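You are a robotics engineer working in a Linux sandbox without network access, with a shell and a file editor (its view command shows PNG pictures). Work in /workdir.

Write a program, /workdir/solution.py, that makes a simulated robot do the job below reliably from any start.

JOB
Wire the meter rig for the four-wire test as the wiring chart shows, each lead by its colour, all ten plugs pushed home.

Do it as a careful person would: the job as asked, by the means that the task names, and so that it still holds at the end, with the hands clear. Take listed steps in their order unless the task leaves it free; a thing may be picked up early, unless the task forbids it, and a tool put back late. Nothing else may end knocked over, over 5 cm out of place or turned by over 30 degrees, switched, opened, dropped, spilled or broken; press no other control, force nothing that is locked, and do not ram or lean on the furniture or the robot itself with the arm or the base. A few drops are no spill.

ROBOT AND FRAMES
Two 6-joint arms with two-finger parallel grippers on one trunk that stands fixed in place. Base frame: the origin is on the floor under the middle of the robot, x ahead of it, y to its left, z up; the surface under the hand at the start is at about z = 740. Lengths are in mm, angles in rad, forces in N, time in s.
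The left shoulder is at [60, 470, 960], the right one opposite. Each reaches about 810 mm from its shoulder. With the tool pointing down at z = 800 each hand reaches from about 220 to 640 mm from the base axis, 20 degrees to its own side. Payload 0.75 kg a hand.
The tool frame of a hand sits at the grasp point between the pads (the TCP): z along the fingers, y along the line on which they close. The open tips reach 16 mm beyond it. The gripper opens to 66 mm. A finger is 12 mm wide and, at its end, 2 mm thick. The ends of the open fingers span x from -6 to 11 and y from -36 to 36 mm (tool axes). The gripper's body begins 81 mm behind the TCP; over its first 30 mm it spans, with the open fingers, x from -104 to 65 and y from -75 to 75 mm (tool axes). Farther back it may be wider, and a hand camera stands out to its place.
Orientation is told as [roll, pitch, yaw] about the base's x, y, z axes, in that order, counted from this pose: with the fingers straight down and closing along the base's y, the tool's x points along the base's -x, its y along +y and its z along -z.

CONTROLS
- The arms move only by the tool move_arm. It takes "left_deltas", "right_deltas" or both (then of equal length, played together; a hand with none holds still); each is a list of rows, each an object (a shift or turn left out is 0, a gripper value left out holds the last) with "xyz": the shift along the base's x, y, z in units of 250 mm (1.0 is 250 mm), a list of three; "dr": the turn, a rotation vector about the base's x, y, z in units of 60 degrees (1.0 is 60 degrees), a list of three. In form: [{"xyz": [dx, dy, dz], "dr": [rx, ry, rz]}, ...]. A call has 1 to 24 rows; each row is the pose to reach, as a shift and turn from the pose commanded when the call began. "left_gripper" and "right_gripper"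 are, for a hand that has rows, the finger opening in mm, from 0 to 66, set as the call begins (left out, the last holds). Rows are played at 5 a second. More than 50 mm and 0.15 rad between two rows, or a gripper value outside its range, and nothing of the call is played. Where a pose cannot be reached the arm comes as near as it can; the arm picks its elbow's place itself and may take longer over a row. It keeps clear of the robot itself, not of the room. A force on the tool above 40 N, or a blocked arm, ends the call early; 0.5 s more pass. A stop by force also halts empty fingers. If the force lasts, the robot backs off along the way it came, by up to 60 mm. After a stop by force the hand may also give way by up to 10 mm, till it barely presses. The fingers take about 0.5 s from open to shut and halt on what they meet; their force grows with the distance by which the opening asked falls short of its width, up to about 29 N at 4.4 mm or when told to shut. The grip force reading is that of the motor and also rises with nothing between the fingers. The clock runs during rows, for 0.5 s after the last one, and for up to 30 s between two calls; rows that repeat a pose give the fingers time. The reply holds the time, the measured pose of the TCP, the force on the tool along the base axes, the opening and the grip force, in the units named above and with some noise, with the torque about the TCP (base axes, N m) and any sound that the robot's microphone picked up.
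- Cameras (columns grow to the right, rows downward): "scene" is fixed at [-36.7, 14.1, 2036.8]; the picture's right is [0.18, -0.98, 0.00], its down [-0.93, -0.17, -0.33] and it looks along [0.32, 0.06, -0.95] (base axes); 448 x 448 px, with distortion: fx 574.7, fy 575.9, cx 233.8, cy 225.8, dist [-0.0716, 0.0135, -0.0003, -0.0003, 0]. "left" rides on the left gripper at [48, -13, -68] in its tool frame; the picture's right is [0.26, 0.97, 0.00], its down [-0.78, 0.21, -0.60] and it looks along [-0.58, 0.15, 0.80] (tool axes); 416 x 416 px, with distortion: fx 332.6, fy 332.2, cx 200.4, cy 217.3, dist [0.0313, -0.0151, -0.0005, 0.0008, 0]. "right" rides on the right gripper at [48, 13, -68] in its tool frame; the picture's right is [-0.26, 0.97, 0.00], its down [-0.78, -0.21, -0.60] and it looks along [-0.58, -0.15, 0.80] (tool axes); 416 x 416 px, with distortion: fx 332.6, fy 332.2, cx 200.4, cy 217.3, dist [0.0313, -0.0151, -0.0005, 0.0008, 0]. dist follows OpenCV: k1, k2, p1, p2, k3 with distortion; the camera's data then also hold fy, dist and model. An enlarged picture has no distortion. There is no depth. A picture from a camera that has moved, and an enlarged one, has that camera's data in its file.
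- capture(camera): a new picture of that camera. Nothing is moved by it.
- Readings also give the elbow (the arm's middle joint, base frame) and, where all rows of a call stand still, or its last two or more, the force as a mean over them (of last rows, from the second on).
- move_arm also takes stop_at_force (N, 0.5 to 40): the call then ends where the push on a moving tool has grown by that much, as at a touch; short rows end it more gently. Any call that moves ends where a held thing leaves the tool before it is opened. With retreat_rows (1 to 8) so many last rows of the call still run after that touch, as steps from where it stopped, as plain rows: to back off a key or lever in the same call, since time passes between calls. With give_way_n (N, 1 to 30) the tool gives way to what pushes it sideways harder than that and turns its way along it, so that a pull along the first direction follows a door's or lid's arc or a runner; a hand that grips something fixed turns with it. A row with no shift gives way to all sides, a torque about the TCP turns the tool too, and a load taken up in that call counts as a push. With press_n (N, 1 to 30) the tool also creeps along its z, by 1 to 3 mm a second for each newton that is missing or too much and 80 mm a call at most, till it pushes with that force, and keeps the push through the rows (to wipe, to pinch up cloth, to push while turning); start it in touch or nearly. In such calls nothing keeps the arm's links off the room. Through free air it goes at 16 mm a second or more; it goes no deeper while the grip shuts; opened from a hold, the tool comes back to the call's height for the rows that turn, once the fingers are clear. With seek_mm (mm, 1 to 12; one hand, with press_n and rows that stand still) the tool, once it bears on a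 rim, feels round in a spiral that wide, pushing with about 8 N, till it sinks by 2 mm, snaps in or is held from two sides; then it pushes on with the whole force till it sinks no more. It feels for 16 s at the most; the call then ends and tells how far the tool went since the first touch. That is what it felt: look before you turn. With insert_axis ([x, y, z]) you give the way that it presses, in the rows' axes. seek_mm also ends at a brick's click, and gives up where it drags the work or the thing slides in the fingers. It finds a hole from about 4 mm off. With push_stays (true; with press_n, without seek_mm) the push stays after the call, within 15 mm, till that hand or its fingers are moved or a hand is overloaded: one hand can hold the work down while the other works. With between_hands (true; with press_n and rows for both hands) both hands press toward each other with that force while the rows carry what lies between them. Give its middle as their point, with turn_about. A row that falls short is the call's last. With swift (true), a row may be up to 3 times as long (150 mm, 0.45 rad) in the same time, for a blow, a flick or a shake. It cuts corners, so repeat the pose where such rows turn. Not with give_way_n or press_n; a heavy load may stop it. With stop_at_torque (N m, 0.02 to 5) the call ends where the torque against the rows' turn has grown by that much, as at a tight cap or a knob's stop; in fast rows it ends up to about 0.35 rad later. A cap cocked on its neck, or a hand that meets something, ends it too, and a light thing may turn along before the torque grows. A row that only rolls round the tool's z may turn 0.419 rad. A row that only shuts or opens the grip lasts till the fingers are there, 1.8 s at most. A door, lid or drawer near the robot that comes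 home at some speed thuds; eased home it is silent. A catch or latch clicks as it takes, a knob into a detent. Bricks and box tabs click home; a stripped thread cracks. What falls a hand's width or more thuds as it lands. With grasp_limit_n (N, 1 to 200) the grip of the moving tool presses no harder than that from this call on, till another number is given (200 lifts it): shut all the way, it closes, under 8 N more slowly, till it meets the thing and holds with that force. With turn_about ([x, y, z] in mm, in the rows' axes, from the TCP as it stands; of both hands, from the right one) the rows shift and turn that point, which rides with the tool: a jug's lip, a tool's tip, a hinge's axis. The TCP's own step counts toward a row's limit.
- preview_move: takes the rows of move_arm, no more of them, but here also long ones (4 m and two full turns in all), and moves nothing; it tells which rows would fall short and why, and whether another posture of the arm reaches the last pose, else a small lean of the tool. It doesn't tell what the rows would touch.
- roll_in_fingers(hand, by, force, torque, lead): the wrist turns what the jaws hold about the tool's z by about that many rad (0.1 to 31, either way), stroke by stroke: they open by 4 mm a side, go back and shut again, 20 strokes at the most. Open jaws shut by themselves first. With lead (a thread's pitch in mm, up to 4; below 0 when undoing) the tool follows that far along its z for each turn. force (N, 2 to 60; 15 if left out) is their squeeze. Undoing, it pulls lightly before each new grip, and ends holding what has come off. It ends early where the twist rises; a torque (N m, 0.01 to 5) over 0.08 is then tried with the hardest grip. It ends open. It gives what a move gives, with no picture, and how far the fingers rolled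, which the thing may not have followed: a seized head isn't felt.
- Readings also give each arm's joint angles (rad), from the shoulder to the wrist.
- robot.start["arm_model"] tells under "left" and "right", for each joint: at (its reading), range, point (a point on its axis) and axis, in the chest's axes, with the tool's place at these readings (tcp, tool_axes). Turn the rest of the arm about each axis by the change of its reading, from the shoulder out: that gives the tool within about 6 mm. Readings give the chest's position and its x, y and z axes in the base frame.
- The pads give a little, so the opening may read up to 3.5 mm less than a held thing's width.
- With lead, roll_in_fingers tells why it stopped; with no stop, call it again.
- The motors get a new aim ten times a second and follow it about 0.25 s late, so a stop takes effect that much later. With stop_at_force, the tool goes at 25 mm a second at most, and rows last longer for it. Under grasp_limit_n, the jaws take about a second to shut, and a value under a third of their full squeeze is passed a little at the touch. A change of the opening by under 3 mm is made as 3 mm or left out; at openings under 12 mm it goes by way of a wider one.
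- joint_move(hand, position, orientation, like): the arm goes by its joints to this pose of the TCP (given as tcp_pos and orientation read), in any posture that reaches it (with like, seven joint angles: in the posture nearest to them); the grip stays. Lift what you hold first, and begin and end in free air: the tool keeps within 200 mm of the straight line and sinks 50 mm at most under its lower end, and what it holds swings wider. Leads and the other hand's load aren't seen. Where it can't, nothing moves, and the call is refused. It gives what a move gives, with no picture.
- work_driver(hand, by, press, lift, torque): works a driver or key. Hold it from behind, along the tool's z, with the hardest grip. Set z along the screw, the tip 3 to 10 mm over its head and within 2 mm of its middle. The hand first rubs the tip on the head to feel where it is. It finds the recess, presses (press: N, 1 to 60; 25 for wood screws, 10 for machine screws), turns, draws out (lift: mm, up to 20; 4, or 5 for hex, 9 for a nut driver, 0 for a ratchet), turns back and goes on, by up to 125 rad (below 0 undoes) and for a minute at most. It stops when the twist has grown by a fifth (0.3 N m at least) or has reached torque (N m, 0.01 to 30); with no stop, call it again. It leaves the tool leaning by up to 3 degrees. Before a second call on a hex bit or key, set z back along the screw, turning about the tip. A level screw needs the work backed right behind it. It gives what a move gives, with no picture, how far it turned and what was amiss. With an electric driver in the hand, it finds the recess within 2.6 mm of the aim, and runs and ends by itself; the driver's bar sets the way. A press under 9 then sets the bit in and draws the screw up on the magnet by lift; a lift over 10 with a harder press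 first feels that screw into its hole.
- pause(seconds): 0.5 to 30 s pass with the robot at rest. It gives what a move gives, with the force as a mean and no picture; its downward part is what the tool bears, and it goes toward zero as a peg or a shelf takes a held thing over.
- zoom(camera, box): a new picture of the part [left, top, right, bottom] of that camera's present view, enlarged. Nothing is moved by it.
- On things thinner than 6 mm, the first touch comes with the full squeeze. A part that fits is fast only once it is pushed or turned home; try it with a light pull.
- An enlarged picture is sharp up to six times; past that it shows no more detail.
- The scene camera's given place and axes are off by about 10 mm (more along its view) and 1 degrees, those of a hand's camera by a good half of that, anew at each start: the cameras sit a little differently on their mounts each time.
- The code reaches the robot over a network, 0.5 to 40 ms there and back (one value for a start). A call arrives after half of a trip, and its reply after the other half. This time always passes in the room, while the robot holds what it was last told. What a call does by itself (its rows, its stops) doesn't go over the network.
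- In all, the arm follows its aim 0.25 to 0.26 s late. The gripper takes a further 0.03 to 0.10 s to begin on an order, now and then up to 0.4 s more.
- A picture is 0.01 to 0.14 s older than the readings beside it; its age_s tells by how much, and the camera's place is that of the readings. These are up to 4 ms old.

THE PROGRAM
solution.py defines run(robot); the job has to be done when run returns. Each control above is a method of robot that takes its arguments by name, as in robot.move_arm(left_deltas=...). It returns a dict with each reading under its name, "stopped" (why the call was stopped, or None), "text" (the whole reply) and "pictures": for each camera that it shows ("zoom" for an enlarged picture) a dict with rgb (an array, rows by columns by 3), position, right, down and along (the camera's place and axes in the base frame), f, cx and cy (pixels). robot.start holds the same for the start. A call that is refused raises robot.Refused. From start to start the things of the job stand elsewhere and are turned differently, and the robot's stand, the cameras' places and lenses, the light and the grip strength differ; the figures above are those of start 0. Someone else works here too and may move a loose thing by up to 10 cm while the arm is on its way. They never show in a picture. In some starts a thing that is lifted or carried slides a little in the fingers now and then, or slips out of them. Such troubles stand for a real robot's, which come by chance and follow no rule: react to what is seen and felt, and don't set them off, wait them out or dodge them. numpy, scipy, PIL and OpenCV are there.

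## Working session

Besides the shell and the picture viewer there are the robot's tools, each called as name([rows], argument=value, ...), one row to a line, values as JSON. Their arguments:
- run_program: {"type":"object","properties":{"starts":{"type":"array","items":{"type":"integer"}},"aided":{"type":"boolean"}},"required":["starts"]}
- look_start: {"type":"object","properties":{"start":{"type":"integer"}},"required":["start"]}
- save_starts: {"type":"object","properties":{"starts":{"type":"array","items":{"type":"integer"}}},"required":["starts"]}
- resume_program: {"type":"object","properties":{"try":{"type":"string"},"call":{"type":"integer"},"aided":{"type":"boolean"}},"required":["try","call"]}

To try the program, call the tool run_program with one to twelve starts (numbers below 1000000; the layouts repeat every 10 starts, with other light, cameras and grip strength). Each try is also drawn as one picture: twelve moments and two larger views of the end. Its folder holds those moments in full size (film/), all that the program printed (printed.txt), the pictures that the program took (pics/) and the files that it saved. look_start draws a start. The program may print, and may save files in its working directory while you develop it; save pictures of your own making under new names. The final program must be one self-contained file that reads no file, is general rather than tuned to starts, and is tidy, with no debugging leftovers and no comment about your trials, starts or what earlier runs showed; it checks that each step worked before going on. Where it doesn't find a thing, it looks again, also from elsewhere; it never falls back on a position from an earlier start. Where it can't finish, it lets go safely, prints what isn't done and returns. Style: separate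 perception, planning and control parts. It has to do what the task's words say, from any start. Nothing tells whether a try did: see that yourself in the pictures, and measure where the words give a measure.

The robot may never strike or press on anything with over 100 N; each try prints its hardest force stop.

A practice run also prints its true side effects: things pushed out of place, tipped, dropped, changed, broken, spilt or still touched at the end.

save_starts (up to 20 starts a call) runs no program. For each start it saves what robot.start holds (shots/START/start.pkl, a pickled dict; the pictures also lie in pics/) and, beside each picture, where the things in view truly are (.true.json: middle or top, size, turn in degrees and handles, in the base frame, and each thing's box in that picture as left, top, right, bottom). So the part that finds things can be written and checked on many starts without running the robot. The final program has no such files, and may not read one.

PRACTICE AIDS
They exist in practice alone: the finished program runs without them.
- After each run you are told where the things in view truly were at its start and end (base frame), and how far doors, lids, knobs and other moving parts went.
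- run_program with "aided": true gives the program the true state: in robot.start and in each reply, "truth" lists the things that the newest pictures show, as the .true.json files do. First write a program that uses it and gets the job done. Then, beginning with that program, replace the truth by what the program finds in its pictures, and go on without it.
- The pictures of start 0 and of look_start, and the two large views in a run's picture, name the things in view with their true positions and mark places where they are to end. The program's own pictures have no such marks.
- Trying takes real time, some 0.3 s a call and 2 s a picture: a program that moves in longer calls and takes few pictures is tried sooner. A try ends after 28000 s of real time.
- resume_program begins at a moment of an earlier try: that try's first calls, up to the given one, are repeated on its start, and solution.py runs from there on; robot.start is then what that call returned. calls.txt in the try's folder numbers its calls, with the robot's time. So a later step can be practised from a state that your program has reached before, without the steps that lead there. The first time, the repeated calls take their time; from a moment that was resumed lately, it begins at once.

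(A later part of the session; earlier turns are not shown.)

```bash
cd /workdir; cat src/00_head.py src/50_hand.py src/60_bench.py
```

```text
"""Wire the meter rig for the four-wire test with five patch leads.

Lengths are in mm and angles in rad; a pose is a 4 x 4 matrix in the base frame.
A plug's frame sits on the front of its body with x along the pin. The rig's frame
sits mid-way along the row of sockets with x into them, y to the left and z up.
"""

from collections import Counter, namedtuple
from contextlib import suppress
from itertools import permutations, product

import cv2
import numpy as np
from scipy.ndimage import median_filter
from scipy.spatial import ConvexHull
from scipy.spatial.transform import Rotation

SIDES = {"left": 1.0, "right": -1.0}
FINGERS_DOWN = np.diag([-1.0, 1.0, -1.0])
ELBOW_STRAIGHT = 0.21
WIDEST_HEADING = 1.95
PICTURE_SIZE = 416
EDGES_PER_CLUE = 6.0
TABLE_Z = 740.0
STAND_EDGE, STAND_TOP = 190.0, 835.0

# A finger's end in the tool frame.
TIP_Z, TIP_FRONT, TIP_REAR, TIP_THICKNESS = 15.1, -1.3, 8.7, 1.7
FINGERTIP = np.array([(TIP_FRONT + TIP_REAR) / 2, 0.0, TIP_Z])
WIDE_GAP, PICK_GAP, CORD_GAP = 66.0, 22.0, 16.0

# The plugs.
BODY_LENGTH, BODY_HALF, PIN_LENGTH, PLUG_LENGTH = 32.0, 6.0, 16.5, 42.0
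CORD_LENGTH, CORD_RADIUS = 390.0, 1.6

# The rig: its sockets from left to right, and the heights of its top and foot over them.
SOCKET_Y = (213.0, 173.0, 111.0, 71.0, 9.0, -31.0, -71.0, -111.0, -173.0, -213.0)
RED_SOCKETS = (1, 2, 4, 5, 8)
RIG_TOP, RIG_FOOT, RIG_DEPTH, RIG_HALF = 22.0, -34.0, 110.0, 241.0
SOCKET_Z = TABLE_Z - RIG_FOOT
# ======================================================================
# Control: one hand
# ======================================================================


class Trouble(Exception):
    """A step did not work."""


class Hand:
    """Moves one hand to true poses, leading each joint by the lag of its friction."""

    ROW_TURN, ROWS = 0.11, 24
    LAG = np.array([0.001, 0.0125, 0.005, 0.002, 0.002, 0.002])

    def __init__(self, robot, side, model):
        self.robot, self.side, self.model = robot, side, model
        self.heard = ""
        self.read(robot.start)
        self.aim = self.angles.copy()

    def read(self, reply):
        self.reported = reported_tool(reply, self.side)
        rounded = np.array(reply[f"{self.side}_joint angles"])[Kinematics.MOVING]
        self.angles = self.model.kinematics.solve(self.reported, rounded)[0]
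        self.gap = reply[f"{self.side}_finger_gap"]
        self.force = np.array(reply[f"{self.side}_ft_force"])
        self.heard += str(reply.get("heard") or "")
        debug_set(self, reply)

    def has_heard(self, sound):
        """Whether that sound was heard since this was last asked."""
        heard, self.heard = sound in self.heard, self.heard.replace(sound, "")
        return heard

    @property
    def pose(self):
        return self.model.tool(self.angles)

    def look(self, box=(0, 0, PICTURE_SIZE, PICTURE_SIZE)):
        """A picture of that part of the hand camera's view."""
        data = self.robot.zoom(camera=self.side, box=[int(edge) for edge in box])["pictures"]["zoom"]
        return HandPicture(data, self.model, self.angles, self.gap)

    @property
    def holds_plug(self):
        return 7.5 <= self.gap <= 13.3

    def look_closely(self, size=PICTURE_SIZE // 2):
        """The whole view in four enlarged parts."""
        return [self.look((left, top, left + size, top + size))
                for left, top in product((0, PICTURE_SIZE - size), repeat=2)]

    def look_at(self, points):
        """An enlarged picture of these points."""
        lens = self.robot.start["pictures"][self.side]
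        local = apply(inverse(self.pose @ self.model.mount), points)
        pixels = local[:, :2] / np.maximum(local[:, 2:], 1.0) * lens["f"] + (lens["cx"], lens["cy"])
        pixels = np.clip(pixels, 0, PICTURE_SIZE)
        size = np.clip(np.ptp(pixels, axis=0).max(), PICTURE_SIZE // 5, PICTURE_SIZE).round()
        corner = np.clip((pixels.min(0) + pixels.max(0) - size) / 2, 0, PICTURE_SIZE - size).round()
        return self.look(np.r_[corner, corner + size])

    def send(self, steps, gap=None, **options):
        """Play rows of shift and turn; returns why the call was stopped, if it was."""
        options[f"{self.side}_deltas"] = [{"xyz": (step[:3] / 250.0).tolist(), "dr": (step[3:] * 3 / np.pi).tolist()}
                                          for step in steps]
        if gap is not None:
            options[f"{self.side}_gripper"] = float(gap)
        try:
            reply = self.robot.move_arm(**options)
        except self.robot.Refused as refusal:
            raise Trouble(f"a move of the {self.side} arm was refused: {refusal}") from refusal
        self.read(reply)
        if reply["stopped"]:
            self.relax()
        return reply["stopped"]

    def path(self, poses, pace):
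        """Joint angles along straight lines through the poses, slowing down toward the last."""
        path, start = [self.angles], self.pose
        for end in poses:
            gap = pose_gap(start, end)
            count = int(np.ceil(max(np.linalg.norm(gap[:3]) / pace, np.linalg.norm(gap[3:]) / self.ROW_TURN, 1e-6)))
            shares = np.arange(1, count + 1) / count
            if end is poses[-1] and count > 1:
                shares = np.r_[shares[:-1], 1.0 - 0.3 / count, 1.0]
            for share in shares:
                angles, miss = self.model.solve(blend(start, end, share), path[-1])
                if miss > 1.0:
                    raise Trouble(f"the {self.side} arm cannot reach {end[:3, 3].round()}")
                path.append(angles)
            start = end

    def move(self, *poses, pace=30.0, hold=0, gap=None, most_drag=None):
        """Go through the poses in free air; with most_drag, by short stretches and only while nothing holds the hand back."""
        path = self.path(poses, pace)
        slack, aims = np.clip(self.aim - self.angles, -self.LAG, self.LAG), []
        for before, angles in zip(path, path[1:]):
            slack = np.clip(slack + 10.0 * (angles - before), -self.LAG, self.LAG)
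            aims.append(angles + slack)
        aims += aims[-1:] * hold
        rows = 2 if most_drag else self.ROWS
        for first in range(0, len(aims), rows):
            chunk = aims[first:first + rows]
            stopped = self.send([pose_gap(self.model.tool(self.aim), self.model.tool(aim)) for aim in chunk], gap)
            if stopped:
                raise Trouble(f"the {self.side} arm was stopped: {stopped}")
            self.aim = chunk[-1]
            drag = np.linalg.norm(pose_gap(self.pose, self.model.tool(path[:first + rows + 1][-1]))[:3])
            debug_if(most_drag and drag > 12, '   drag', drag.round(), self.pose[:3, 3].round(), self.force)
            if most_drag and drag > most_drag:
                raise Trouble(f"something holds the {self.side} hand back")
        self.aim = self.angles + slack

    def travel(self, pose, gap=None):
        """Go to a far pose, turning the wrist the way that stays within its range."""
        first, last = tool_heading(self.pose), tool_heading(pose)
        middle = pose_of(tool_rotation((first + last) / 2, 0.2), blend(self.pose, pose, 0.5)[:3, 3])
        route = (middle, pose) if abs(last - first) > 2.0 else (pose,)
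        self.move(*route, hold=1, gap=gap)

    def point_jacobian(self, point, angles):
        """How a point of the tool frame shifts and turns with each joint."""
        tool, jacobian = self.model.kinematics.jacobian(angles + self.model.offsets)
        return np.vstack([jacobian[:3] + np.cross(jacobian[3:].T, tool[:3, :3] @ point).T, jacobian[3:]])

    def compliance(self, point, pose):
        """How far a point of the tool frame shifts and turns for each newton along the base axes, at a tool pose."""
        jacobian = self.point_jacobian(point, self.model.solve(pose, self.angles)[0])
        return jacobian / Kinematics.STIFFNESS @ jacobian[:3].T

    def slide(self, shift, point=(0.0, 0.0, 0.0), pace=10.0, hold=0, gap=None):
        """Shift a point of the tool frame in free air. Rows that do not turn are played more exactly."""
        jacobian = self.point_jacobian(point, self.angles)
        to_joints, to_point = np.linalg.inv(jacobian)[:, :3], jacobian[:3]
        start, command = self.aim - self.angles, np.array(shift, float)
        for _ in range(60):
            slack = np.clip(start + to_joints @ command, -self.LAG, self.LAG)
            command += 0.7 * (shift - to_point @ (start + to_joints @ command - slack))
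        count = min(int(np.linalg.norm(shift) / pace) + 1, self.ROWS - hold)
        shares = np.r_[np.arange(1, count + 1) / count, np.ones(hold)]
        stopped = self.send([np.r_[command - (1.0 - share) * np.asarray(shift), np.zeros(3)] for share in shares], gap)
        if stopped:
            raise Trouble(f"the {self.side} arm was stopped: {stopped}")
        self.aim = self.angles + slack

    def press(self, shift, rows=1):
        """Shift the command while the hand is in touch with something; returns why it was stopped, if it was."""
        aim = self.model.solve(shifted(self.model.tool(self.aim), shift), self.aim)[0]
        stopped = self.send([np.r_[shift, np.zeros(3)] * (row + 1) / rows for row in range(rows)])
        if not stopped:
            self.aim = aim
        return stopped

    @property
    def lead(self):
        """How far the command lies from where the hand is."""
        return np.linalg.norm(pose_gap(self.pose, self.model.tool(self.aim))[:3])

    def unload(self, point):
        """Take back the push on a point of the tool frame."""
        self.press(self.compliance(point, self.pose)[:3] @ self.force, rows=2)

    def relax(self):
        """Take the pose that the hand is in as its command."""
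        self.aim = self.angles.copy()

    def grip(self, gap, rows=3, **options):
        self.send([np.zeros(6)] * rows, gap, **options)

    def bring(self, point, place, within, tries=3):
        """Slide a point of the tool frame to a place; returns what is left of the way."""
        for attempt in range(tries + 1):
            way = place - apply(self.pose, point)
            if np.linalg.norm(way) < within or attempt == tries:
                return way
            self.slide(way, point)
# ======================================================================
# Control: looking round the bench
# ======================================================================


def side_pose(side, x, y, z, heading=0.0, pitch=0.0, roll=0.0):
    """A tool pose given in degrees for the left hand, mirrored for the right one."""
    sign = SIDES[side]
    return pose_of(tool_rotation(*np.radians([sign * heading, pitch, -sign * roll])), (x, sign * y, z))


class Bench:
    """Both hands, and what their cameras have found out."""

    LOOKOUT = (405, 330, 1060, -95, -15)
    OTHER_VIEWS = ((400, 70, 950, -8, 0), (300, 110, 960, -8, -12), (330, 330, 980, -8, -12), (440, 310, 960, -8, -8))
    FINGER_VIEWS = ((400, 330, 980, 17, 35), (400, 380, 1020, 35, 50), (380, 330, 900, 0, -15))
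    SEARCH_VIEWS = ((330, 70, 950, -12, 17), (350, 160, 920, -9, 14), (380, 280, 950, -30, 14))
    RIG_VIEWS = ((-90, 150, 90, 0, 15, 0), (-50, 190, 55, -20, 25, 0), (-40, 110, 110, 20, 5, 0),
                 (-130, 60, 60, -25, 20, 0), (-45, 30, 55, 0, 25, 20), (-45, -40, 55, 0, 25, 30),
                 (-140, -20, 70, 10, 30, 5), (-45, 100, 50, 0, 15, 25), (-65, 180, 50, 0, 15, 0))
    SOCKET_VIEWS = ((-45, 10, 60, 0, 12, 10), (-70, 30, 65, -15, 15, 10), (-35, 0, 75, 10, 10, 20))
    CHART_VIEWS = ((380, 100, 1020, -17, 60), (380, 130, 1020, -33, 52), (400, 120, 1030, -20, 42), (380, 60, 1020, -3, 60))
    HOME_WITHIN = 2.3

    def __init__(self, robot):
        self.calibration = Calibration(robot.start)
        self.hands = {side: Hand(robot, side, self.calibration.arms[side]) for side in SIDES}
        self.seated, self.loose, self.views = {}, [], []

    def park(self, hand):
        hand.travel(side_pose(hand.side, *self.LOOKOUT), gap=WIDE_GAP)

    def clear_hands(self):
        """Open the fingers and take both hands up and away, as far as they will go."""
        for hand, _ in product(self.hands.values(), range(3)):
            with suppress(Trouble):
                hand.relax()
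                if hand.pose[2, 3] < SOCKET_Z + 100.0:
                    hand.grip(max(hand.gap, PICK_GAP))
                    hand.slide(-60.0 * hand.pose[:3, 2])
                self.park(hand)

    def calibrate(self):
        for hand in self.hands.values():
            self.see_fingers(hand)
        for hand in self.hands.values():
            self.search_rig(hand)
            self.see_rig(hand)
            self.park(hand)

    def see_fingers(self, hand):
        for view in self.FINGER_VIEWS:
            hand.move(side_pose(hand.side, *view), gap=WIDE_GAP, hold=1)
            fit = fit_fingers(hand.look(), hand.look_closely(), hand.gap, hand.model.mount)
            debug('fingers', hand.side, fit and (fit.found, fit.share))
            if fit:
                return self.calibration.add_fingers(hand.side, fit)
        raise Trouble(f"the {hand.side} camera does not show its fingers")

    def search_rig(self, hand):
        for view in self.SEARCH_VIEWS:
            hand.move(side_pose(hand.side, *view), hold=2)
            details = hand.look_closely()
            fit = find_rig(hand.look(), details)
            debug('search', hand.side, fit and (fit.found, fit.share))
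            if fit:
                self.calibration.add_sighting(hand.side, details[0], fit)
                return self.calibration.solve()
        raise Trouble(f"the {hand.side} camera does not find the rig")

    def see_rig(self, hand):
        """Sight the rig from many postures, which tells the joints' offsets."""
        calibration = self.calibration
        for view in self.RIG_VIEWS:
            pose = shifted(calibration.rig @ side_pose(hand.side, *view), -0.7 * calibration.rig[1, 3] * Y)
            angles, miss = hand.model.solve(pose, hand.angles)
            if miss > 0.1 or angles[2] < 0.7:
                debug('skip', view)
                continue
            hand.move(pose, hold=2)
            details = hand.look_closely()
            hand.model.note_mount(hand.reported, details[0].told)
            fit = fit_rig(details, calibration.rig, 7.0) or fit_rig(details, calibration.rig, 16.0)
            debug(' view', fit and (fit.found, round(fit.share, 2)))
            if fit:
                calibration.add_sighting(hand.side, details[0], fit)
                misses = calibration.solve()
        debug('misses', misses, 'offsets', np.degrees(hand.model.offsets), 'rig', pose_step(calibration.rig) * [1, 1, 1, 57.3, 57.3, 57.3])

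    def read_wiring(self):
        """The colour of the lead that belongs in each socket."""
        for hand in self.hands.values():
            for view in self.CHART_VIEWS:
                hand.travel(side_pose(hand.side, *view))
                wiring = read_chart(hand.look(), self.calibration.rig)
                if wiring:
                    self.park(hand)
                    return wiring
            self.park(hand)
        raise Trouble("the wiring chart cannot be read")

    def mat_view(self, picture, *bounds):
        solids = [Solid(apply(self.calibration.rig, RIG_BOX))]
        solids += [Solid(apply(plug.pose, np.vstack([PLUG_BODY.corners, PLUG_RELIEF.corners])))
                   for plug in self.seated.values()]
        return MatView(picture, self.calibration, solids, *bounds)

    def possible(self, plugs):
        """The plugs without those that would lie inside the rig."""
        into = inverse(self.calibration.rig)
        return [plug for plug in plugs
                if box_distance(apply(into @ plug.pose, 0.5 * PLUG_TIP), RIG_BOX.min(0), RIG_BOX.max(0)) > -3.0]

    def survey(self, colours):
        """Find the loose plugs from both lookouts."""
        self.views = [self.mat_view(picture) for hand in self.hands.values() for picture in hand.look_closely(244)]
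        self.loose = self.possible(distinct([plug for view in self.views for plug in view.plugs(colours)]))

    def search(self, colours):
        """Look for more loose plugs from other places."""
        for hand in self.hands.values():
            for view in self.OTHER_VIEWS:
                hand.travel(side_pose(hand.side, *view))
                self.views.append(self.mat_view(hand.look()))
                self.loose = self.possible(distinct(self.loose + self.views[-1].plugs(colours)))
            self.park(hand)

    def look_again(self, hand, plug):
        """A close look at a loose plug: the plug as it seems to lie now, if it is seen, and the view of it."""
        middle = middle_of(plug)
        for picture in (lambda: hand.look_at(middle + box_corners((-50, -50, 0), (50, 50, 12))), hand.look):
            view = self.mat_view(picture(), middle[:2] - 150.0, middle[:2] + 150.0)
            near = [seen for seen in self.possible(view.plugs([plug.colour], 0.5))
                    if np.linalg.norm(middle_of(seen) - middle) < (70.0 if seen.score > 0.65 else 15.0)]
            if near:
                return min(near, key=lambda seen: np.linalg.norm(middle_of(seen) - middle)), view
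        return None, None

    def see_held(self, hand, colour, held):
        """The pose of the plug in the tool frame."""
        if not hand.holds_plug:
            raise Trouble(f"the {colour} plug is not in the fingers")
        return fit_held_plug(hand.look_at(apply(hand.pose @ held, PLUG_BOX)), colour, held, hand.gap)

    def see_socket(self, hand, socket, colour):
        """Note the plug that the hand's camera sees in a socket; returns whether it sees one."""
        seat = self.calibration.socket(socket)
        plug = fit_seated_plug(hand.look_at(apply(seat, PLUG_BOX * 1.2)), colour, seat)
        if plug:
            self.seated[socket] = plug
        return plug is not None

    def inspect(self, sockets, wiring):
        """See what is in these sockets, from more places where no plug is seen to be home."""
        for hand in self.hands.values():
            sign = SIDES[hand.side]
            own = [socket for socket in sockets if sign * self.calibration.socket(socket)[1, 3] > 0]
            for socket in sorted(own, key=lambda socket: sign * socket):
                seat = self.calibration.socket(socket)
                self.seated.pop(socket, None)
                for view in self.SOCKET_VIEWS:
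                    hand.travel(seat @ side_pose(hand.side, *view), gap=WIDE_GAP)
                    if self.see_socket(hand, socket, wiring[socket]) and self.is_home(socket):
                        break
            if own:
                self.park(hand)

    def is_home(self, socket):
        plug = self.seated.get(socket)
        return bool(plug) and apply(inverse(self.calibration.socket(socket)), plug.pose[:3, 3])[0] > -self.HOME_WITHIN
```

```bash
cd /workdir; cat src/40_mat.py src/45_plan.py
```

```text
# ======================================================================
# Perception: the plugs and cords on the mat
# ======================================================================

Plug = namedtuple("Plug", "colour pose score")
LEAD_HUE = {"red": 35.0, "yellow": 83.0, "green": 166.0, "blue": 248.0}
PLUG_MIDDLE = np.array([-BODY_LENGTH / 2, 0.0, 0.0])
WORK_LOW, WORK_HIGH = (205.0, -420.0), (680.0, 560.0)
PLUG_TIP = np.array([PIN_LENGTH, 0.0, 0.0])


def box_corners(low, high):
    return np.stack(np.meshgrid(*zip(low, high)), axis=-1).reshape(-1, 3).astype(float)


PLUG_BOX = box_corners((-PLUG_LENGTH - 8.0, -11.0, -8.0), (PIN_LENGTH + 6.0, 11.0, 8.0))
RIG_BOX = box_corners((0.0, -RIG_HALF, RIG_FOOT), (RIG_DEPTH, RIG_HALF, RIG_TOP))


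def ramp(values, low, high):
    return np.clip((values - low) / (high - low), 0.0, 1.0)


def lead_shares(colours, ground):
    """How far each pixel has the colour of each lead, judged against a neutral ground."""
    red, green, blue = np.moveaxis(np.log((colours + 5.0) / (ground + 5.0)), -1, 0)
    tint = (red - green) / np.sqrt(2.0) + 1j * (red + green - 2.0 * blue) / np.sqrt(6.0)
    shares = {colour: ramp(np.abs(tint), 0.1, 0.4) * ramp(np.abs(np.angle(tint / np.exp(1j * np.radians(hue)))), 0.5, 0.3)
              for colour, hue in LEAD_HUE.items()}
    shares["black"] = ramp(np.abs(tint), 0.25, 0.12) * ramp((red + green + blue) / 3.0, -0.2, -0.5)
    return shares


def plug_template(heading, cell):
    """Weights about a plug's middle: for its colour on body, relief and cord, against it round them."""
    x, y = np.mgrid[-30:31, -30:31] * cell
    ahead = x * np.cos(heading) + y * np.sin(heading) + PLUG_MIDDLE[0]
    aside = np.abs(y * np.cos(heading) - x * np.sin(heading))
    zones = ((-31, -1, 0, 5, 1.0), (-42, -33, 0, 3, 0.3), (-56, -44, 0, 2, 0.15),
             (-40, 0, 10, 15, -0.9), (-52, -40, 7, 12, -0.2), (5, 16, 0, 7, -0.45))
    template = np.zeros(x.shape, np.float32)
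    for back, front, inner, outer, weight in zones:
        zone = (ahead >= back) & (ahead <= front) & (aside >= inner) & (aside <= outer)
        template += zone * weight / zone.sum()
    return template


class MatView:
    """A picture laid flat at the height of a lying plug's axis."""

    CELL = 1.5
    HEADINGS = np.radians(np.arange(-180.0, 180.0, 10.0))

    def __init__(self, picture, calibration, solids, low=WORK_LOW, high=WORK_HIGH):
        corners = picture.on_level(box_corners((0, 0, 0), (PICTURE_SIZE, PICTURE_SIZE, 0))[:, :2], TABLE_Z)
        low = np.maximum(low, corners.min(0)[:2])
        high = np.maximum(np.minimum(high, corners.max(0)[:2]), low + 10.0)
        x, y = np.mgrid[low[0]:high[0]:self.CELL, low[1]:high[1]:self.CELL]
        self.picture = picture
        self.points = np.stack([x, y, calibration.mat_z(x, y) + BODY_HALF], axis=-1)
        self.shown = picture.shows(self.points, 1.5)
        for solid in solids:
            self.shown[self.shown] = ~solid.crossed(picture.pose[:3, 3], self.points[self.shown], 2.5)
        scale = picture.f / (picture.pose[2, 3] - self.points[0, 0, 2])
        colours = picture.sample(picture.project(self.points), max(0.6, 0.4 * scale))
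        if self.shown.any():
            colours[~self.shown] = np.median(colours[self.shown], axis=0)
        ground = cv2.medianBlur(colours.astype(np.uint8), 35).astype(np.float32)
        self.shares = {colour: (share * self.shown).astype(np.float32)
                       for colour, share in lead_shares(colours, ground).items()}
        self.covered = np.max(list(self.shares.values()), axis=0)

    def candidates(self, colour, least=0.6):
        """Poses at which a plug of that colour seems to lie, the likeliest first."""
        share = self.shares[colour]
        cores = cv2.blur(share, (7, 7)) > 0.5
        if not cores.any():
            return []
        window = tuple(slice(max(0, index.min() - 35), index.max() + 36) for index in np.nonzero(cores))
        scores = np.array([cv2.filter2D(share[window], -1, plug_template(heading, self.CELL),
                                        borderType=cv2.BORDER_CONSTANT) for heading in self.HEADINGS])
        best, points, poses = scores.max(0), self.points[window], []
        while best.max() > least and len(poses) < 4:
            cell = np.unravel_index(np.argmax(best), best.shape)
            pose = along(flat_pose(*points[cell], self.HEADINGS[np.argmax(scores[:, cell[0], cell[1]])]), -PLUG_MIDDLE[0])
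            poses.append(pose)
            best[np.all(np.abs(apply(inverse(pose), points) - PLUG_MIDDLE) < (26.0, 9.0, 9.0), axis=-1)] = 0.0
        return poses

    def plugs(self, colours, least=0.6):
        """The plugs of those colours whose outline bears the candidate out."""
        plugs = [match_outline(self.picture, colour, pose) for colour in colours for pose in self.candidates(colour)]
        return distinct([plug for plug in plugs if plug.score >= least])

    def clutter(self, points):
        """How far a plug or a cord lies in the line of sight to each point, from 0 to 1."""
        first = self.points[0, 0]
        cells = (self.picture.on_level(self.picture.project(points), first[2]) - first) / self.CELL
        return cv2.remap(self.covered, cells[..., 1::-1].astype(np.float32), None, cv2.INTER_LINEAR)


def turned_round(pose):
    """A plug's pose with its two ends changed over."""
    return along(pose, -BODY_LENGTH) @ flat_pose(0.0, 0.0, 0.0, np.pi)


def middle_of(plug):
    return apply(plug.pose, PLUG_MIDDLE)


def distinct(plugs):
    """The plugs, best first, without those that lie where a better one does."""
    kept = []
    for plug in sorted(plugs, key=lambda plug: -plug.score):
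        if not any(np.all(np.abs(apply(inverse(other.pose), middle_of(plug)) - PLUG_MIDDLE) < (30.0, 10.0, 20.0))
                   for other in kept):
            kept.append(plug)
    return kept


OUTLINE_STEPS = np.array([flat_pose(x, y, 0.0, heading) @ pose_of(position=-PLUG_MIDDLE)
                          for x in np.arange(-13.5, 14.0, 1.5) for y in np.arange(-4.2, 4.3, 1.2)
                          for heading in np.radians(np.arange(-12.0, 13.0, 4.0))])


def outline_scores(picture, colour, poses, seated=False):
    """How well the picture shows a plug's outline at each of some nearly equal poses, up to 1."""
    eye = apply(inverse(poses[len(poses) // 2]), picture.pose[:3, 3])
    edges = pick_edges(plug_edges(colour, seated)(eye), slice(None, None, 3))
    blur = max(0.6, 0.5 * picture.f / np.linalg.norm(eye))
    inside, outside = (picture.sample(picture.project((edges.points + depth * edges.outward)
                                                      @ poses[:, :3, :3].transpose(0, 2, 1) + poses[:, None, :3, 3]), blur)
                       for depth in (-1.2, 1.2))
    steps = (inside - outside) @ LEAD_CONTRAST[colour]
    steps = np.where(edges.points[:, 0] > 0.1, ((inside - outside) @ PIN_CONTRAST - steps) / 20.0,
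                     steps / max(20.0, 0.5 * np.percentile(steps, 90)))
    shown = picture.shows(apply(poses[len(poses) // 2], edges.points), 3.0)
    return np.where(shown, np.tanh(steps), 0.2).mean(1)


def match_outline(picture, colour, guess):
    """The plug near the guess, either way round, whose outline the picture shows best."""
    plugs = []
    for pose in (guess, turned_round(guess)):
        poses = pose @ pose_of(position=PLUG_MIDDLE) @ OUTLINE_STEPS
        scores = outline_scores(picture, colour, poses)
        plugs.append(Plug(colour, poses[np.argmax(scores)], scores.max()))
    return max(plugs, key=lambda plug: plug.score)


def about_middle(rotvec, shift=(0.0, 0.0, 0.0)):
    """A turn about a plug's middle and a shift, in its own frame."""
    return pose_of(turn(rotvec), PLUG_MIDDLE + shift) @ pose_of(position=-PLUG_MIDDLE)


def unrolled(pose):
    return pose_of(turn(heading_of(pose) * Z) @ turn(-np.arcsin(pose[2, 0]) * Y), pose[:3, 3])


def fit_lying_plug(pictures, plug):
    """A plug's exact pose from two pictures, also where cords prop it up; None if they do not agree.

    The plug is given as the last picture shows it if it lies flat.
    """
    sight = pictures[-1].pose[:3, 3] - middle_of(plug)
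    guesses = np.array([shifted(plug.pose @ about_middle(pitch * Y, slip * X), up * sight / sight[2])
                        for up in np.arange(0.0, 34.0, 2.0) for pitch in (-0.4, -0.2, 0.0, 0.2, 0.4) for slip in (-3, 0, 3)])
    scores = sum(outline_scores(picture, plug.colour, guesses) for picture in pictures)
    views, best = [(picture, plug_edges(plug.colour)) for picture in pictures], None
    for guess in (plug.pose, *guesses[np.argsort(-scores)[:4]]):
        fit = fit_edges(views, guess, (3.0, 3.0, 2.0, 0.2, 0.1, 0.1), (4.0, 2.5, 1.5, 1.0, 0.6, 0.4))
        if best is None or fit.found > best.found:
            best = fit
        if best.share >= 0.85:
            break
    debug('  lying', best.found, round(best.share, 2), round(plug.score, 2), pose_step(inverse(plug.pose) @ best.pose) * DEG)
    if best.found < 160 or best.share < 0.5:
        return None
    sunk = max(0.0, middle_of(plug)[2] - apply(best.pose, PLUG_MIDDLE)[2])
    return plug._replace(pose=shifted(unrolled(best.pose), sunk * sight / sight[2]))


def unrolled_in_hand(held):
    """A plug's pose in the tool frame, turned about its axis till its sides face the fingers."""
    axis = held[:3, 0]
    across = unit(Y - axis[1] * axis) * -np.sign(axis[0])
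    return pose_of(np.transpose([axis, across, np.cross(axis, across)]), held[:3, 3])


def squared(held):
    """A plug's pose in the tool frame once the fingers have centred it."""
    centred = held * np.array([[1.0], [0.0], [1.0], [1.0]])
    centred[:3, 0] = unit(centred[:3, 0])
    return unrolled_in_hand(centred)


def fit_held_plug(picture, colour, held, gap):
    """A held plug's pose in the tool frame, allowing for a slip; None if it is not seen there."""
    held, best = squared(held), None
    rolls, roll_spread = ((0.0,), 0.08) if gap < 11.5 else ((np.pi / 4, 0.35, -0.35, 0.0), 0.25)
    slips = sorted(product((0, -5, 5, -10, 10), (0.0, -0.25, 0.25)), key=lambda slip: abs(slip[0]) + 24 * abs(slip[1]))
    for (slip, tilt), roll in product(slips, rolls):
        guess = picture.tool @ held @ about_middle(tilt * Y, slip * X) @ pose_of(turn(roll * X))
        fit = fit_edges([(picture, plug_edges(colour))], guess, (3.0, 0.6 if roll else 0.4, 3.0, roll_spread, 0.15, 0.03),
                        (4.0, 2.0, 1.0, 0.6, 0.4), margin=0.8)
        moved = np.linalg.norm(apply(fit.pose, PLUG_MIDDLE) - apply(picture.tool @ held, PLUG_MIDDLE))
        if fit.found >= 40 and fit.share >= 0.5 + 0.025 * min(moved, 9.0):
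            best = fit if best is None or fit.found * fit.share > best.found * best.share else best
        if best and best.share >= 0.8 and best.found >= 80 and roll == rolls[-1]:
            break
    debug('  held', best and (best.found, round(best.share, 2), pose_step(inverse(picture.tool @ held) @ best.pose) * DEG), gap)
    return unrolled_in_hand(inverse(picture.tool) @ best.pose) if best else None


SEATED_STEPS = np.array([along(pose_of(turn((0.0, sag, swing)), (0.0, aside, -0.4)), -out) @ pose_of(turn(roll * X))
                         for out in np.arange(-1.0, 13.0) for aside in (-0.7, 0.0, 0.7) for roll in (-0.5, 0.0, 0.5)
                         for sag in (-0.04, 0.0, 0.04) for swing in (-0.08, -0.04, -0.02, 0.0, 0.02, 0.04, 0.08)])


def fit_seated_plug(picture, colour, seat):
    """The plug that sticks in a socket, given its pose when home; None if there is none."""
    poses = seat @ SEATED_STEPS
    scores = outline_scores(picture, colour, poses, seated=True)
    likeliest = poses[np.argmax(scores)]
    fit = fit_edges([(picture, plug_edges(colour, seated=True))], likeliest, (3.0, 0.7, 0.4, 0.2, 0.02, 0.02),
                    (3.0, 2.0, 1.2, 0.7, 0.5))
    pose = fit.pose if fit.share >= 0.6 else likeliest
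    debug('  seated', colour, round(scores.max(), 2), pose_step(inverse(seat) @ pose) * DEG, round(fit.share, 2))
    return Plug(colour, pose, scores.max()) if scores.max() >= 0.42 else None
# ======================================================================
# Planning
# ======================================================================

Grasp = namedtuple("Grasp", "pitch roll pinch backwards")
Step = namedtuple("Step", "plug socket side receiver keep_clear", defaults=((),))
Tug = namedtuple("Tug", "colour side pinch goal")
PLAIN_GRASP = Grasp(np.radians(15.0), 0.0, -19.0, False)


def tool_on_plug(grasp):
    """The tool's pose in the frame of the plug, with the fingertips clear of the mat."""
    rotation = tool_rotation(np.pi * grasp.backwards, grasp.pitch, grasp.roll)
    dip = 5.0 * abs(np.sin(grasp.pitch)) + (PICK_GAP / 2 + TIP_THICKNESS) * abs(np.sin(grasp.roll))
    return pose_of(rotation, (grasp.pinch, 0.0, max(-1.6, 1.0 + dip - BODY_HALF)) - rotation @ FINGERTIP)


def hand_points(gap):
    """Points on the fingers and on the gripper's body, in the tool frame."""
    fingers = [finger_corners(gap, sign, height)[4:] for sign in (1, -1) for height in np.arange(0.0, 96.0, 4.0)]
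    middles = [(corners[:2] + corners[2:]) / 2 for corners in fingers]
    body = np.array(list(product(np.linspace(-104, 65, 7), np.linspace(-75, 75, 7), (-81.0,))))
    return np.vstack(fingers + middles + [body, box_corners((35, -30, -90), (75, 30, -55))])


class Planner:
    """Chooses what to do next and how, from the wiring and the plugs that are in sockets."""

    HOVER, NEAREST_X = 70.0, 325.0
    EASY_BEND, LEAST_BEND = 1.1, 0.7

    def __init__(self, calibration, wiring, seated):
        self.calibration, self.wiring, self.seated = calibration, wiring, seated
        self.setbacks, self.asides, self.layers = Counter(), Counter(), Counter()
        self.pinched, self.last_colour = [], None

    def failures(self, colour):
        return sum(self.setbacks[colour, side] for side in SIDES)

    def forgive(self, colour):
        for side in SIDES:
            del self.setbacks[colour, side]

    def note_moved(self, colour):
        self.layers[colour] = max(self.layers.values(), default=0) + 1

    def sockets(self, colour):
        return [socket for socket, wanted in enumerate(self.wiring) if wanted == colour]

    def bend(self, side, tool):
        return self.calibration.arms[side].bend(tool)

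    def clearance(self, tool, gap, but=None):
        """The distance from the hand to the stand, the rig, its lugs and the plugs in it."""
        points = apply(tool, hand_points(gap))
        boxes = [(RIG_BOX.min(0), RIG_BOX.max(0)),
                 ((42.0, -RIG_HALF - 22.0, RIG_FOOT), (68.0, RIG_HALF + 22.0, RIG_FOOT + 5.0))]
        boxes += [((-PLUG_LENGTH, SOCKET_Y[socket] - 7.5, -7.5), (0.0, SOCKET_Y[socket] + 7.5, 7.5))
                  for socket in self.seated if socket != but]
        on_rig = apply(inverse(self.calibration.rig), points)
        return min(box_distance(points, (-999, -999, 0), (STAND_EDGE, 999, STAND_TOP)).min(),
                   *(box_distance(on_rig, *box).min() for box in boxes))

    def lies_before(self, plug, socket, depth=58.0, width=40.0):
        """Whether a loose plug lies so near a socket that a plug in it would be in the way."""
        ahead, aside, _ = apply(inverse(self.calibration.socket(socket)), middle_of(plug))
        return ahead > -depth and abs(aside) < width

    def grasp(self, side, plug, view=None):
        """The best way for that hand to take a loose plug, and its cost; None if there is none."""
        pinches = np.array([-19.0, -16.0, -22.0, -13.0, -25.0])
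        costs = 0.15 * np.abs(pinches - np.roll(pinches, -self.failures(plug.colour))[0])
        if view:
            swept = np.array(list(product(np.arange(-6, 7, 1.5), (-13, -11, -9, 9, 11, 13), (4.0,))))
            costs += 25.0 * view.clutter(apply(plug.pose, swept + np.outer(pinches, X)[:, None])).mean(1)
        best = None
        for (pitch, pitch_cost), roll, backwards in product(((15, 0), (22, 1), (30, 3), (3, 3)), (0, -12, 12, -24, 24),
                                                            (False, True)):
            for pinch, cost in zip(pinches, costs + pitch_cost + roll ** 2 / 40.0 + 20.0 * backwards):
                if best and cost >= best[1]:
                    continue
                grasp = Grasp(np.radians(pitch), np.radians(roll), pinch, backwards)
                tool = plug.pose @ tool_on_plug(grasp)
                bend = self.bend(side, shifted(tool, self.HOVER * Z))
                if bend < self.LEAST_BEND:
                    break
                cost += 10.0 * max(0.0, self.EASY_BEND - bend)
                if (not best or cost < best[1]) and all(self.clearance(shifted(tool, up * Z), PICK_GAP) > 2.5
                                                        for up in (0.0, 15.0, 30.0)):
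                    best = grasp, cost
        return best

    def hover(self, side, plug, grasp, orbit):
        """A pose behind and over a grasp, swung round the plug, from which the camera shows all of it."""
        tool, middle = plug.pose @ tool_on_plug(grasp), middle_of(plug)
        back = (15.0 + 65.0 * grasp.pitch) * turn(tool_heading(tool) * Z)[:, 0]
        for share, up in product((1.0, -1.0, 0.6, -0.6, 0.0), self.HOVER + np.array([-8.0, 12.0, 32.0])):
            swing = flat_pose(*middle, -SIDES[side] * orbit * share) @ pose_of(position=-middle)
            pose = swing @ shifted(tool, up * Z - back)
            if self.bend(side, pose) >= self.LEAST_BEND and self.clearance(pose, WIDE_GAP) > 12.0:
                return pose
        return shifted(tool, self.HOVER * Z)

    def seat(self, side, socket, held):
        """The plug's pose in the socket, rolled so that the arm reaches it with ease; None if it cannot."""
        for roll in (0, 10, 20, 28):
            seat = self.calibration.socket(socket) @ pose_of(turn(-SIDES[side] * np.radians(roll) * X))
            tool = seat @ inverse(held)
            if self.bend(side, tool) >= (1.3 if roll < 28 else self.EASY_BEND):
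                return seat if self.clearance(tool, BODY_HALF * 2, but=socket) > 1.0 else None
        return None

    def servers(self, socket):
        """The hands that can push a plug into a socket, the nearer one first."""
        held = inverse(tool_on_plug(PLAIN_GRASP))
        sides = sorted(SIDES, key=lambda side: -SIDES[side] * self.calibration.socket(socket)[1, 3])
        return sides[:1] + [side for side in sides[1:] if self.seat(side, socket, held) is not None]

    def taker(self, plug, servers=tuple(SIDES)):
        """The hand that had best take a loose plug, favouring those that can plug it in; None if neither can."""
        options = [(found[1] + 8.0 * (side not in servers) + 2.0 * (side != servers[0])
                    + 4.0 * self.setbacks[plug.colour, side], side)
                   for side, found in ((side, self.grasp(side, plug)) for side in SIDES) if found]
        return min(options)[1] if options else None

    def covered(self, colours, points, margin=25.0):
        """Which points lie where the cords of these leads will hang."""
        ahead, aside, _ = np.moveaxis(apply(inverse(self.calibration.rig), points), -1, 0)
        covered = np.zeros(aside.shape, bool)
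        for colour in colours:
            left, right = (SOCKET_Y[socket] for socket in self.sockets(colour))
            depth = PLUG_LENGTH + 0.35 * np.sqrt(CORD_LENGTH ** 2 - (left - right) ** 2)
            covered |= (ahead > -depth - 0.5 * margin) & (aside < left + margin) & (aside > right - margin)
        return covered

    def way_out(self, plug, colours):
        """How far a loose plug has to be moved to be clear of the cords of these leads."""
        shifts = np.multiply.outer(np.arange(0.0, 600.0, 20.0), [Y, -Y, -X])
        points = apply(plug.pose, np.outer([0.0, -PLUG_LENGTH], X)) + shifts[:, :, None]
        clear = ~self.covered(colours, points).any(-1) & (points[..., 0].min(-1) > self.NEAREST_X - PLUG_LENGTH)
        return 20.0 * np.argmax(clear.any(-1))

    def lies_on(self, upper, lower, loose):
        """Whether one loose lead was laid down across another, which would then drag it along."""
        above, below = ([middle_of(plug)[1] for plug in loose if plug.colour == colour] for colour in (upper, lower))
        return self.layers[upper] > self.layers[lower] and min(above) < max(below) and min(below) < max(above)

    def order(self, loose):
        """The order of the unfinished leads in which they get least in each other's way."""
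        colours = sorted({plug.colour for plug in loose})
        urgency = {colour: 400.0 * any(socket in self.seated for socket in self.sockets(colour))
                   + 200.0 * (colour == self.last_colour) + 5.0 * self.asides[colour] - 120.0 * self.failures(colour)
                   for colour in colours}
        costs = {}

        def clearing(colour, earlier):
            if (colour, earlier) not in costs:
                ways = [self.way_out(plug, earlier) for plug in loose if plug.colour == colour]
                costs[colour, earlier] = (sum(way + 100.0 * (way > 0) for way in ways)
                                          + 350.0 * sum(self.lies_on(colour, lower, loose) for lower in earlier))
            return costs[colour, earlier]

        return min(permutations(colours), key=lambda order: sum(
            clearing(colour, frozenset(order[:place])) + min(place, 1 + 0.1 * place) * urgency[colour]
            for place, colour in enumerate(order)))

    def pairs(self, colour, loose):
        """The loose plugs of a lead with their sockets, the one nearer the middle first."""
        sockets = [socket for socket in self.sockets(colour) if socket not in self.seated]
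        plugs = sorted([plug for plug in loose if plug.colour == colour], key=lambda plug: -plug.score)
        if len(sockets) == 1 or len(plugs) == 1:
            return [(plug, min(sockets, key=lambda socket: abs(self.calibration.socket(socket)[1, 3] - plug.pose[1, 3])))
                    for plug in plugs]
        pairs = zip(sorted(plugs[:2], key=lambda plug: -plug.pose[1, 3]), sockets)
        return sorted(pairs, key=lambda pair: abs(pair[0].pose[1, 3]))

    def step_aside(self, plug, keep_clear):
        """The step that moves a loose plug out of the way; None if that has been tried enough."""
        side = self.taker(plug) if self.asides[plug.colour] < 5 else None
        if side:
            self.asides[plug.colour] += 1
            return Step(plug, None, side, side, keep_clear)
        return None

    def next_step(self, loose):
        """The most promising step; None if no loose plug is wanted and within reach."""
        sure = [plug for plug in loose if plug.score >= 0.7]
        for plugs in (sure, loose):
            order = self.order(plugs)
            for colour in order:
                for plug, socket in self.pairs(colour, plugs):
                    servers = self.servers(socket)
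                    side = self.taker(plug, servers)
                    if not side:
                        continue
                    self.last_colour = colour
                    for other in sorted(sure, key=lambda other: -abs(other.pose[1, 3])):
                        if other.colour == colour:
                            blocks = other is not plug and side in servers and self.lies_before(other, socket)
                        else:
                            blocks = self.way_out(other, [colour]) > 0
                        aside = blocks and self.step_aside(other, {colour, *order[:order.index(other.colour)]})
                        if aside:
                            return aside
                    return Step(plug, socket if side in servers else None, side, servers[0])
        return None

    def resting_place(self, step, held, tool, loose, views):
        """A free place at which this hand can lay its plug down and the receiver can take it."""
        places = np.array([flat_pose(x, y, self.calibration.mat_z(x, y) + BODY_HALF, heading)
                           for x in np.arange(self.NEAREST_X, self.calibration.rig[0, 3] - 69.0, 12.0)
                           for y in np.arange(-348.0, 450.0, 12.0) for heading in np.radians((0, -35, 35, -70, 70))])
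        footprint = np.array(list(product(np.arange(-44.0, 13.0, 3.0), np.arange(-15.0, 16.0, 3.0), (0.0,))))
        points = footprint @ places[:, :3, :3].transpose(0, 2, 1) + places[:, None, :3, 3]
        costs = 600.0 * np.max([view.clutter(points) for view in views], axis=0).mean(1)
        costs += 0.3 * np.linalg.norm(places[:, :2, 3] - tool[:2, 3], axis=1) + 100.0 * np.abs(places[:, 1, 0])
        costs += 500.0 * self.covered(step.keep_clear, points, 35.0).any(1)
        costs += 1.2 * np.maximum(0.0, 45.0 - SIDES[step.receiver] * places[:, 1, 3]) * (step.receiver != step.side)
        for other in loose:
            if other is not step.plug:
                costs += 300.0 * (np.linalg.norm(points - middle_of(other), axis=-1).min(1) < 25.0)
        for socket in set(self.sockets(step.plug.colour)) & set(self.seated):
            rear = apply(self.calibration.socket(socket), -PLUG_LENGTH * X)
            costs += 10.0 * np.maximum(0.0, np.linalg.norm(points[:, 0] - rear, axis=1) - 0.82 * CORD_LENGTH)
        for place, roll in product(places[np.argsort(costs)], np.radians((0.0, 10.0, 20.0))):
            rolled = shifted(place, 9.0 * roll * Z) @ pose_of(turn(-SIDES[step.side] * roll * X))
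            laying = rolled @ inverse(held)
            if (abs(tool_heading(laying) - tool_heading(tool)) < 2.1 and self.bend(step.side, laying) >= 0.9
                    and self.bend(step.receiver, place @ tool_on_plug(PLAIN_GRASP)) >= 0.9
                    and self.clearance(laying, PICK_GAP) > 5.0):
                return rolled
        return None

    def pinch(self, side, stretch):
        """The tool pose at which that hand pinches a stretch of cord on the mat; None if it cannot."""
        for pitch, roll, heading in product((0, 15, 30), (0, -12, 12), (0.0, np.pi)):
            rotation = tool_rotation(heading, *np.radians((pitch, roll)))
            tool = stretch @ pose_of(rotation, -rotation @ FINGERTIP - (CORD_RADIUS - 0.04 * pitch) * Z)
            if self.bend(side, shifted(tool, self.HOVER * Z)) >= self.LEAST_BEND and all(
                    self.clearance(shifted(tool, up * Z), CORD_GAP) > 3.0 for up in (0.0, 15.0, 30.0)):
                return tool
        return None

    def tug(self, colour, loose, traces):
        """Where to take the cord of a plug that cannot be taken itself, and where to draw it; None if nowhere."""
        stuck = [apply(plug.pose, -(PLUG_LENGTH + 15.0) * X) for plug in loose if plug.colour == colour][:1]
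        homes = [apply(self.calibration.socket(socket), -PLUG_LENGTH * X)
                 for socket in self.sockets(colour) if socket in self.seated]
        others = np.vstack([points for other, points in traces.items() if other != colour])
        near_rig = self.calibration.rig[0, 3] - PLUG_LENGTH - 75.0

        def cost(stretch):
            place, beside = stretch[:3, 3], np.abs(apply(inverse(stretch), others)[:, :2])
            return (sum(np.linalg.norm(place - end) for end in stuck) - 0.6 * sum(np.linalg.norm(place - end) for end in homes)
                    + 10.0 * np.sum(np.all(beside < (11.0, CORD_GAP / 2 + 6.0), axis=1)) + 2.5 * max(0.0, place[0] - near_rig)
                    + 150.0 * sum(np.linalg.norm(place - tried) < 15.0 for tried in self.pinched))

        for stretch in sorted(cord_stretches(traces[colour]), key=cost):
            place = stretch[:3, 3]
            goals = np.array([(x, place[1] + aside, place[2]) for x in (270.0, 300.0, 330.0)
                              for aside in np.arange(-150.0, 151.0, 15.0)])
            gains = np.minimum(np.linalg.norm(goals - (stuck or [place])[0], axis=1), 230.0) - 0.5 * goals[:, 0]
            for home in homes:
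                slack = 0.92 * CORD_LENGTH - np.linalg.norm(place - stuck[0]) if stuck else np.linalg.norm(place - home)
                gains -= 3.0 * np.maximum(0.0, np.linalg.norm(goals - home, axis=1) - slack)
            gains -= 0.1 * np.abs(goals[:, 1] - place[1])
            for side in sorted(SIDES, key=lambda side: -SIDES[side] * place[1]):
                tool = self.pinch(side, stretch)
                for goal in goals[np.argsort(-gains)[:20]] if tool is not None else ():
                    end = shifted(tool, goal - place)
                    if self.bend(side, end) >= self.LEAST_BEND and self.clearance(end, CORD_GAP) > 10.0:
                        self.pinched.append(place)
                        return Tug(colour, side, tool, end)
        return None
```

```bash
cd /workdir; cat my/pushreg2.py; cat my/pushheld.py; cat exp/spy.py exp/e12.py exp/par.py exp/res.py
```

```text
exec(open('my/lib.py').read())
rows=pickle.load(open('my/push2.pkl','rb'))
A=[]
for k,(snap,c,held) in enumerate(rows):
    pin=apply(inverse(held),FINGERTIP)[0]; q=apply(held,(pin,0,0)); tip=apply(held,PLUG_TIP)
    e=[r for r in c if r['kind']=='push'][0]; t0=apply(e['T'],tip); f=c[0]; ax0=(f['T']@held)[:3,0]
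    for r in c:
        if r['kind']=='push' and r['x']%50>=44 and r['depth']<-1.5:
            z=apply(r['T'],q); ax=(r['T']@held)[:3,0]
            A.append((k,r['side']=='left',r['sock'],r['st'],r['p'],z[2],-np.degrees(ax[2]),r['N'],t0[2],pin,r['ang'][2],f['p']+np.degrees(ax0[2]),r['lat'][1] if len(r['lat'])>2 else 0,apply(e['T'],q)[2],e['p'],snap))
A=np.array(A); ks=np.unique(A[:,0])
def demean(v): return v-np.array([v[A[:,0]==k].mean(0) for k in A[:,0]])
for cols,names in (([5],'z'),([5,6],'z tilt'),([5,7],'z N'),([5,6,7],'z tilt N'),([5,6,7,12],'z tilt N Fz')):
    M=demean(A[:,cols]); y=demean(A[:,4]); b=np.linalg.lstsq(M,y,rcond=None)[0]; print(names,b.round(2),(y-M@b).std().round(2),y.std().round(2))
off=A[:,4]-1.5*A[:,5]-0.04*A[:,7]
B=np.array([np.r_[A[A[:,0]==k].mean(0),off[A[:,0]==k].mean()] for k in ks])
print('offset',B[:,-1].mean().round(2),B[:,-1].std().round(2))
for cols,names in (([10],'bend'),([10,1],'bend left'),([10,8],'bend tip0'),([10,11],'bend angerr'),([10,13],'bend z0')):
    M=np.c_[np.ones(len(B)),B[:,cols]]; b=np.linalg.lstsq(M,B[:,-1],rcond=None)[0]; print(names,b.round(2),(B[:,-1]-M@b).std().round(2))
print('angle error in free air',B[:,11].mean().round(2),B[:,11].std().round(2),np.polyfit(B[:,10],B[:,11],1).round(2),'tip0',B[:,8].mean().round(2),B[:,8].std().round(2),np.polyfit(B[:,10],B[:,8],1).round(2))
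for st in np.unique(B[:,3]):
    m=B[:,3]==st; print(int(st),' '.join(f"{'rl'[int(b[1])]}{int(b[2])}:{b[-1]:+.1f}{'' if b[-2] else '!'}" for b in sorted(B[m],key=lambda b:b[2])))
exec(open('my/lib.py').read())
rows=pickle.load(open('my/push.pkl','rb')); out=[]; key=None
for snap,c in rows:
    r=c[0]
    if r['kind']!='enter': continue
    if key!=(r['run'],r['st']):
        key=(r['run'],r['st']); D=load(*key); cal=restore(D); P={i:p for i,tag,s,box,p,tr in pictures(D,cal) if tag=='step'}
    p=P[max(i for i in P if i<r['i'])]
    guess=inverse(r['T'])@pose_of(position=(r['depth'],r['lat'][0],r['lat'][1]-0.4))
    held=fit_held_plug(p,WIRING[r['sock']],guess,10.9)
    if held is None: continue
    out.append((snap,c,held))
pickle.dump(out,open('my/push2.pkl','wb')); print(len(out))
import pickle, time
np.set_printoptions(precision=2, suppress=True, linewidth=200)
DEG = np.array([1, 1, 1, 57.3, 57.3, 57.3])
SPY = []
class Spy:
    """records every call (dev only)"""
    def __init__(s, robot):
        s.r = robot; s.start = robot.start; s.Refused = robot.Refused; s.log = []; s.tag = ''; SPY.append(s); s.out = open('dbg.txt', 'w')
    def __getattr__(s, name):
        def call(**kw):
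            out = getattr(s.r, name)(**kw)
            keep = {k: v for k, v in out.items() if k != 'text'}
            if 'pictures' in keep and keep['pictures']:
                keep['pictures'] = {c: dict(p, rgb=cv2.imencode('.jpg', p['rgb'], [cv2.IMWRITE_JPEG_QUALITY, 97, cv2.IMWRITE_JPEG_SAMPLING_FACTOR, cv2.IMWRITE_JPEG_SAMPLING_FACTOR_444])[1]) for c, p in keep['pictures'].items()}
            s.log.append((name, kw, keep, s.tag))
            return out
        return call
    def save(s, **extra):
        pickle.dump(dict(start=s.start, log=s.log, **extra), open('log.pkl', 'wb')); s.out.close()
def debug(*a):
    if SPY: print(f'[{len(SPY[0].log)}]', *a, file=SPY[0].out, flush=True)
def debug_tag(t):
    if SPY: SPY[0].tag = t
def debug_count(): return len(SPY[0].log)
def debug_set(hand, reply): hand.reply = reply
def debug_truth(hand):
    T = [t for t in hand.reply.get('truth') or [] if t['name'].endswith('plug')]
    if not T: return ''
    t = min(T, key=lambda t: np.linalg.norm(t['centre'] - hand.pose[:3, 3]))
    return f"T{t['centre'][0]:.0f},{t['centre'][1]:.0f},{t['centre'][2]:.0f} p{90 - t['tilt']} w{t['yaw'] % 180 - 90:.0f}"
def debug_if(c, *a):
    if c: debug(*a)
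def run(robot):
    robot = Spy(robot); b = Bench(robot); cal = b.calibration
    try:
        b.calibrate(); debug_tag('chart')
        w = Wirer(b, b.read_wiring()); w.wire()
        print('open', w.open_sockets(), 'setbacks', dict(w.planner.setbacks), 'cpu', round(time.process_time()))
    finally:
        robot.save(cal=(cal.rig, {s: (a.offsets, a.mount, a.told_mount) for s, a in cal.arms.items()}))
RUN, HOME = '018_start2', [0,1,2,3,4,5,6,8,9]
def run(robot):
    """resume: RUN names the earlier try, HOME the sockets that are home"""
    D = pickle.load(open(f'/workdir/runs/{RUN}/log.pkl', 'rb')); now = robot.start
    robot = Spy(robot); robot.start = D['start']; b = Bench(robot); cal = b.calibration
    cal.rig = D['cal'][0]
    for s, (o, m, t) in D['cal'][1].items(): a = cal.arms[s]; a.offsets, a.mount, a.told_mount = o, m, t
    wiring = ['black', 'red', 'red', 'yellow', 'yellow', 'green', 'blue', 'black', 'green', 'blue']
    for h in b.hands.values(): h.read(now); h.relax()
    for k in HOME: b.seated[k] = Plug(wiring[k], cal.socket(k), 0.0)
    try:
        w = Wirer(b, wiring); w.wire()
        print('open', w.open_sockets(), 'setbacks', dict(w.planner.setbacks), 'cpu', round(time.process_time()))
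    finally:
        robot.save(cal=(cal.rig, {s: (a.offsets, a.mount, a.told_mount) for s, a in cal.arms.items()}))
```

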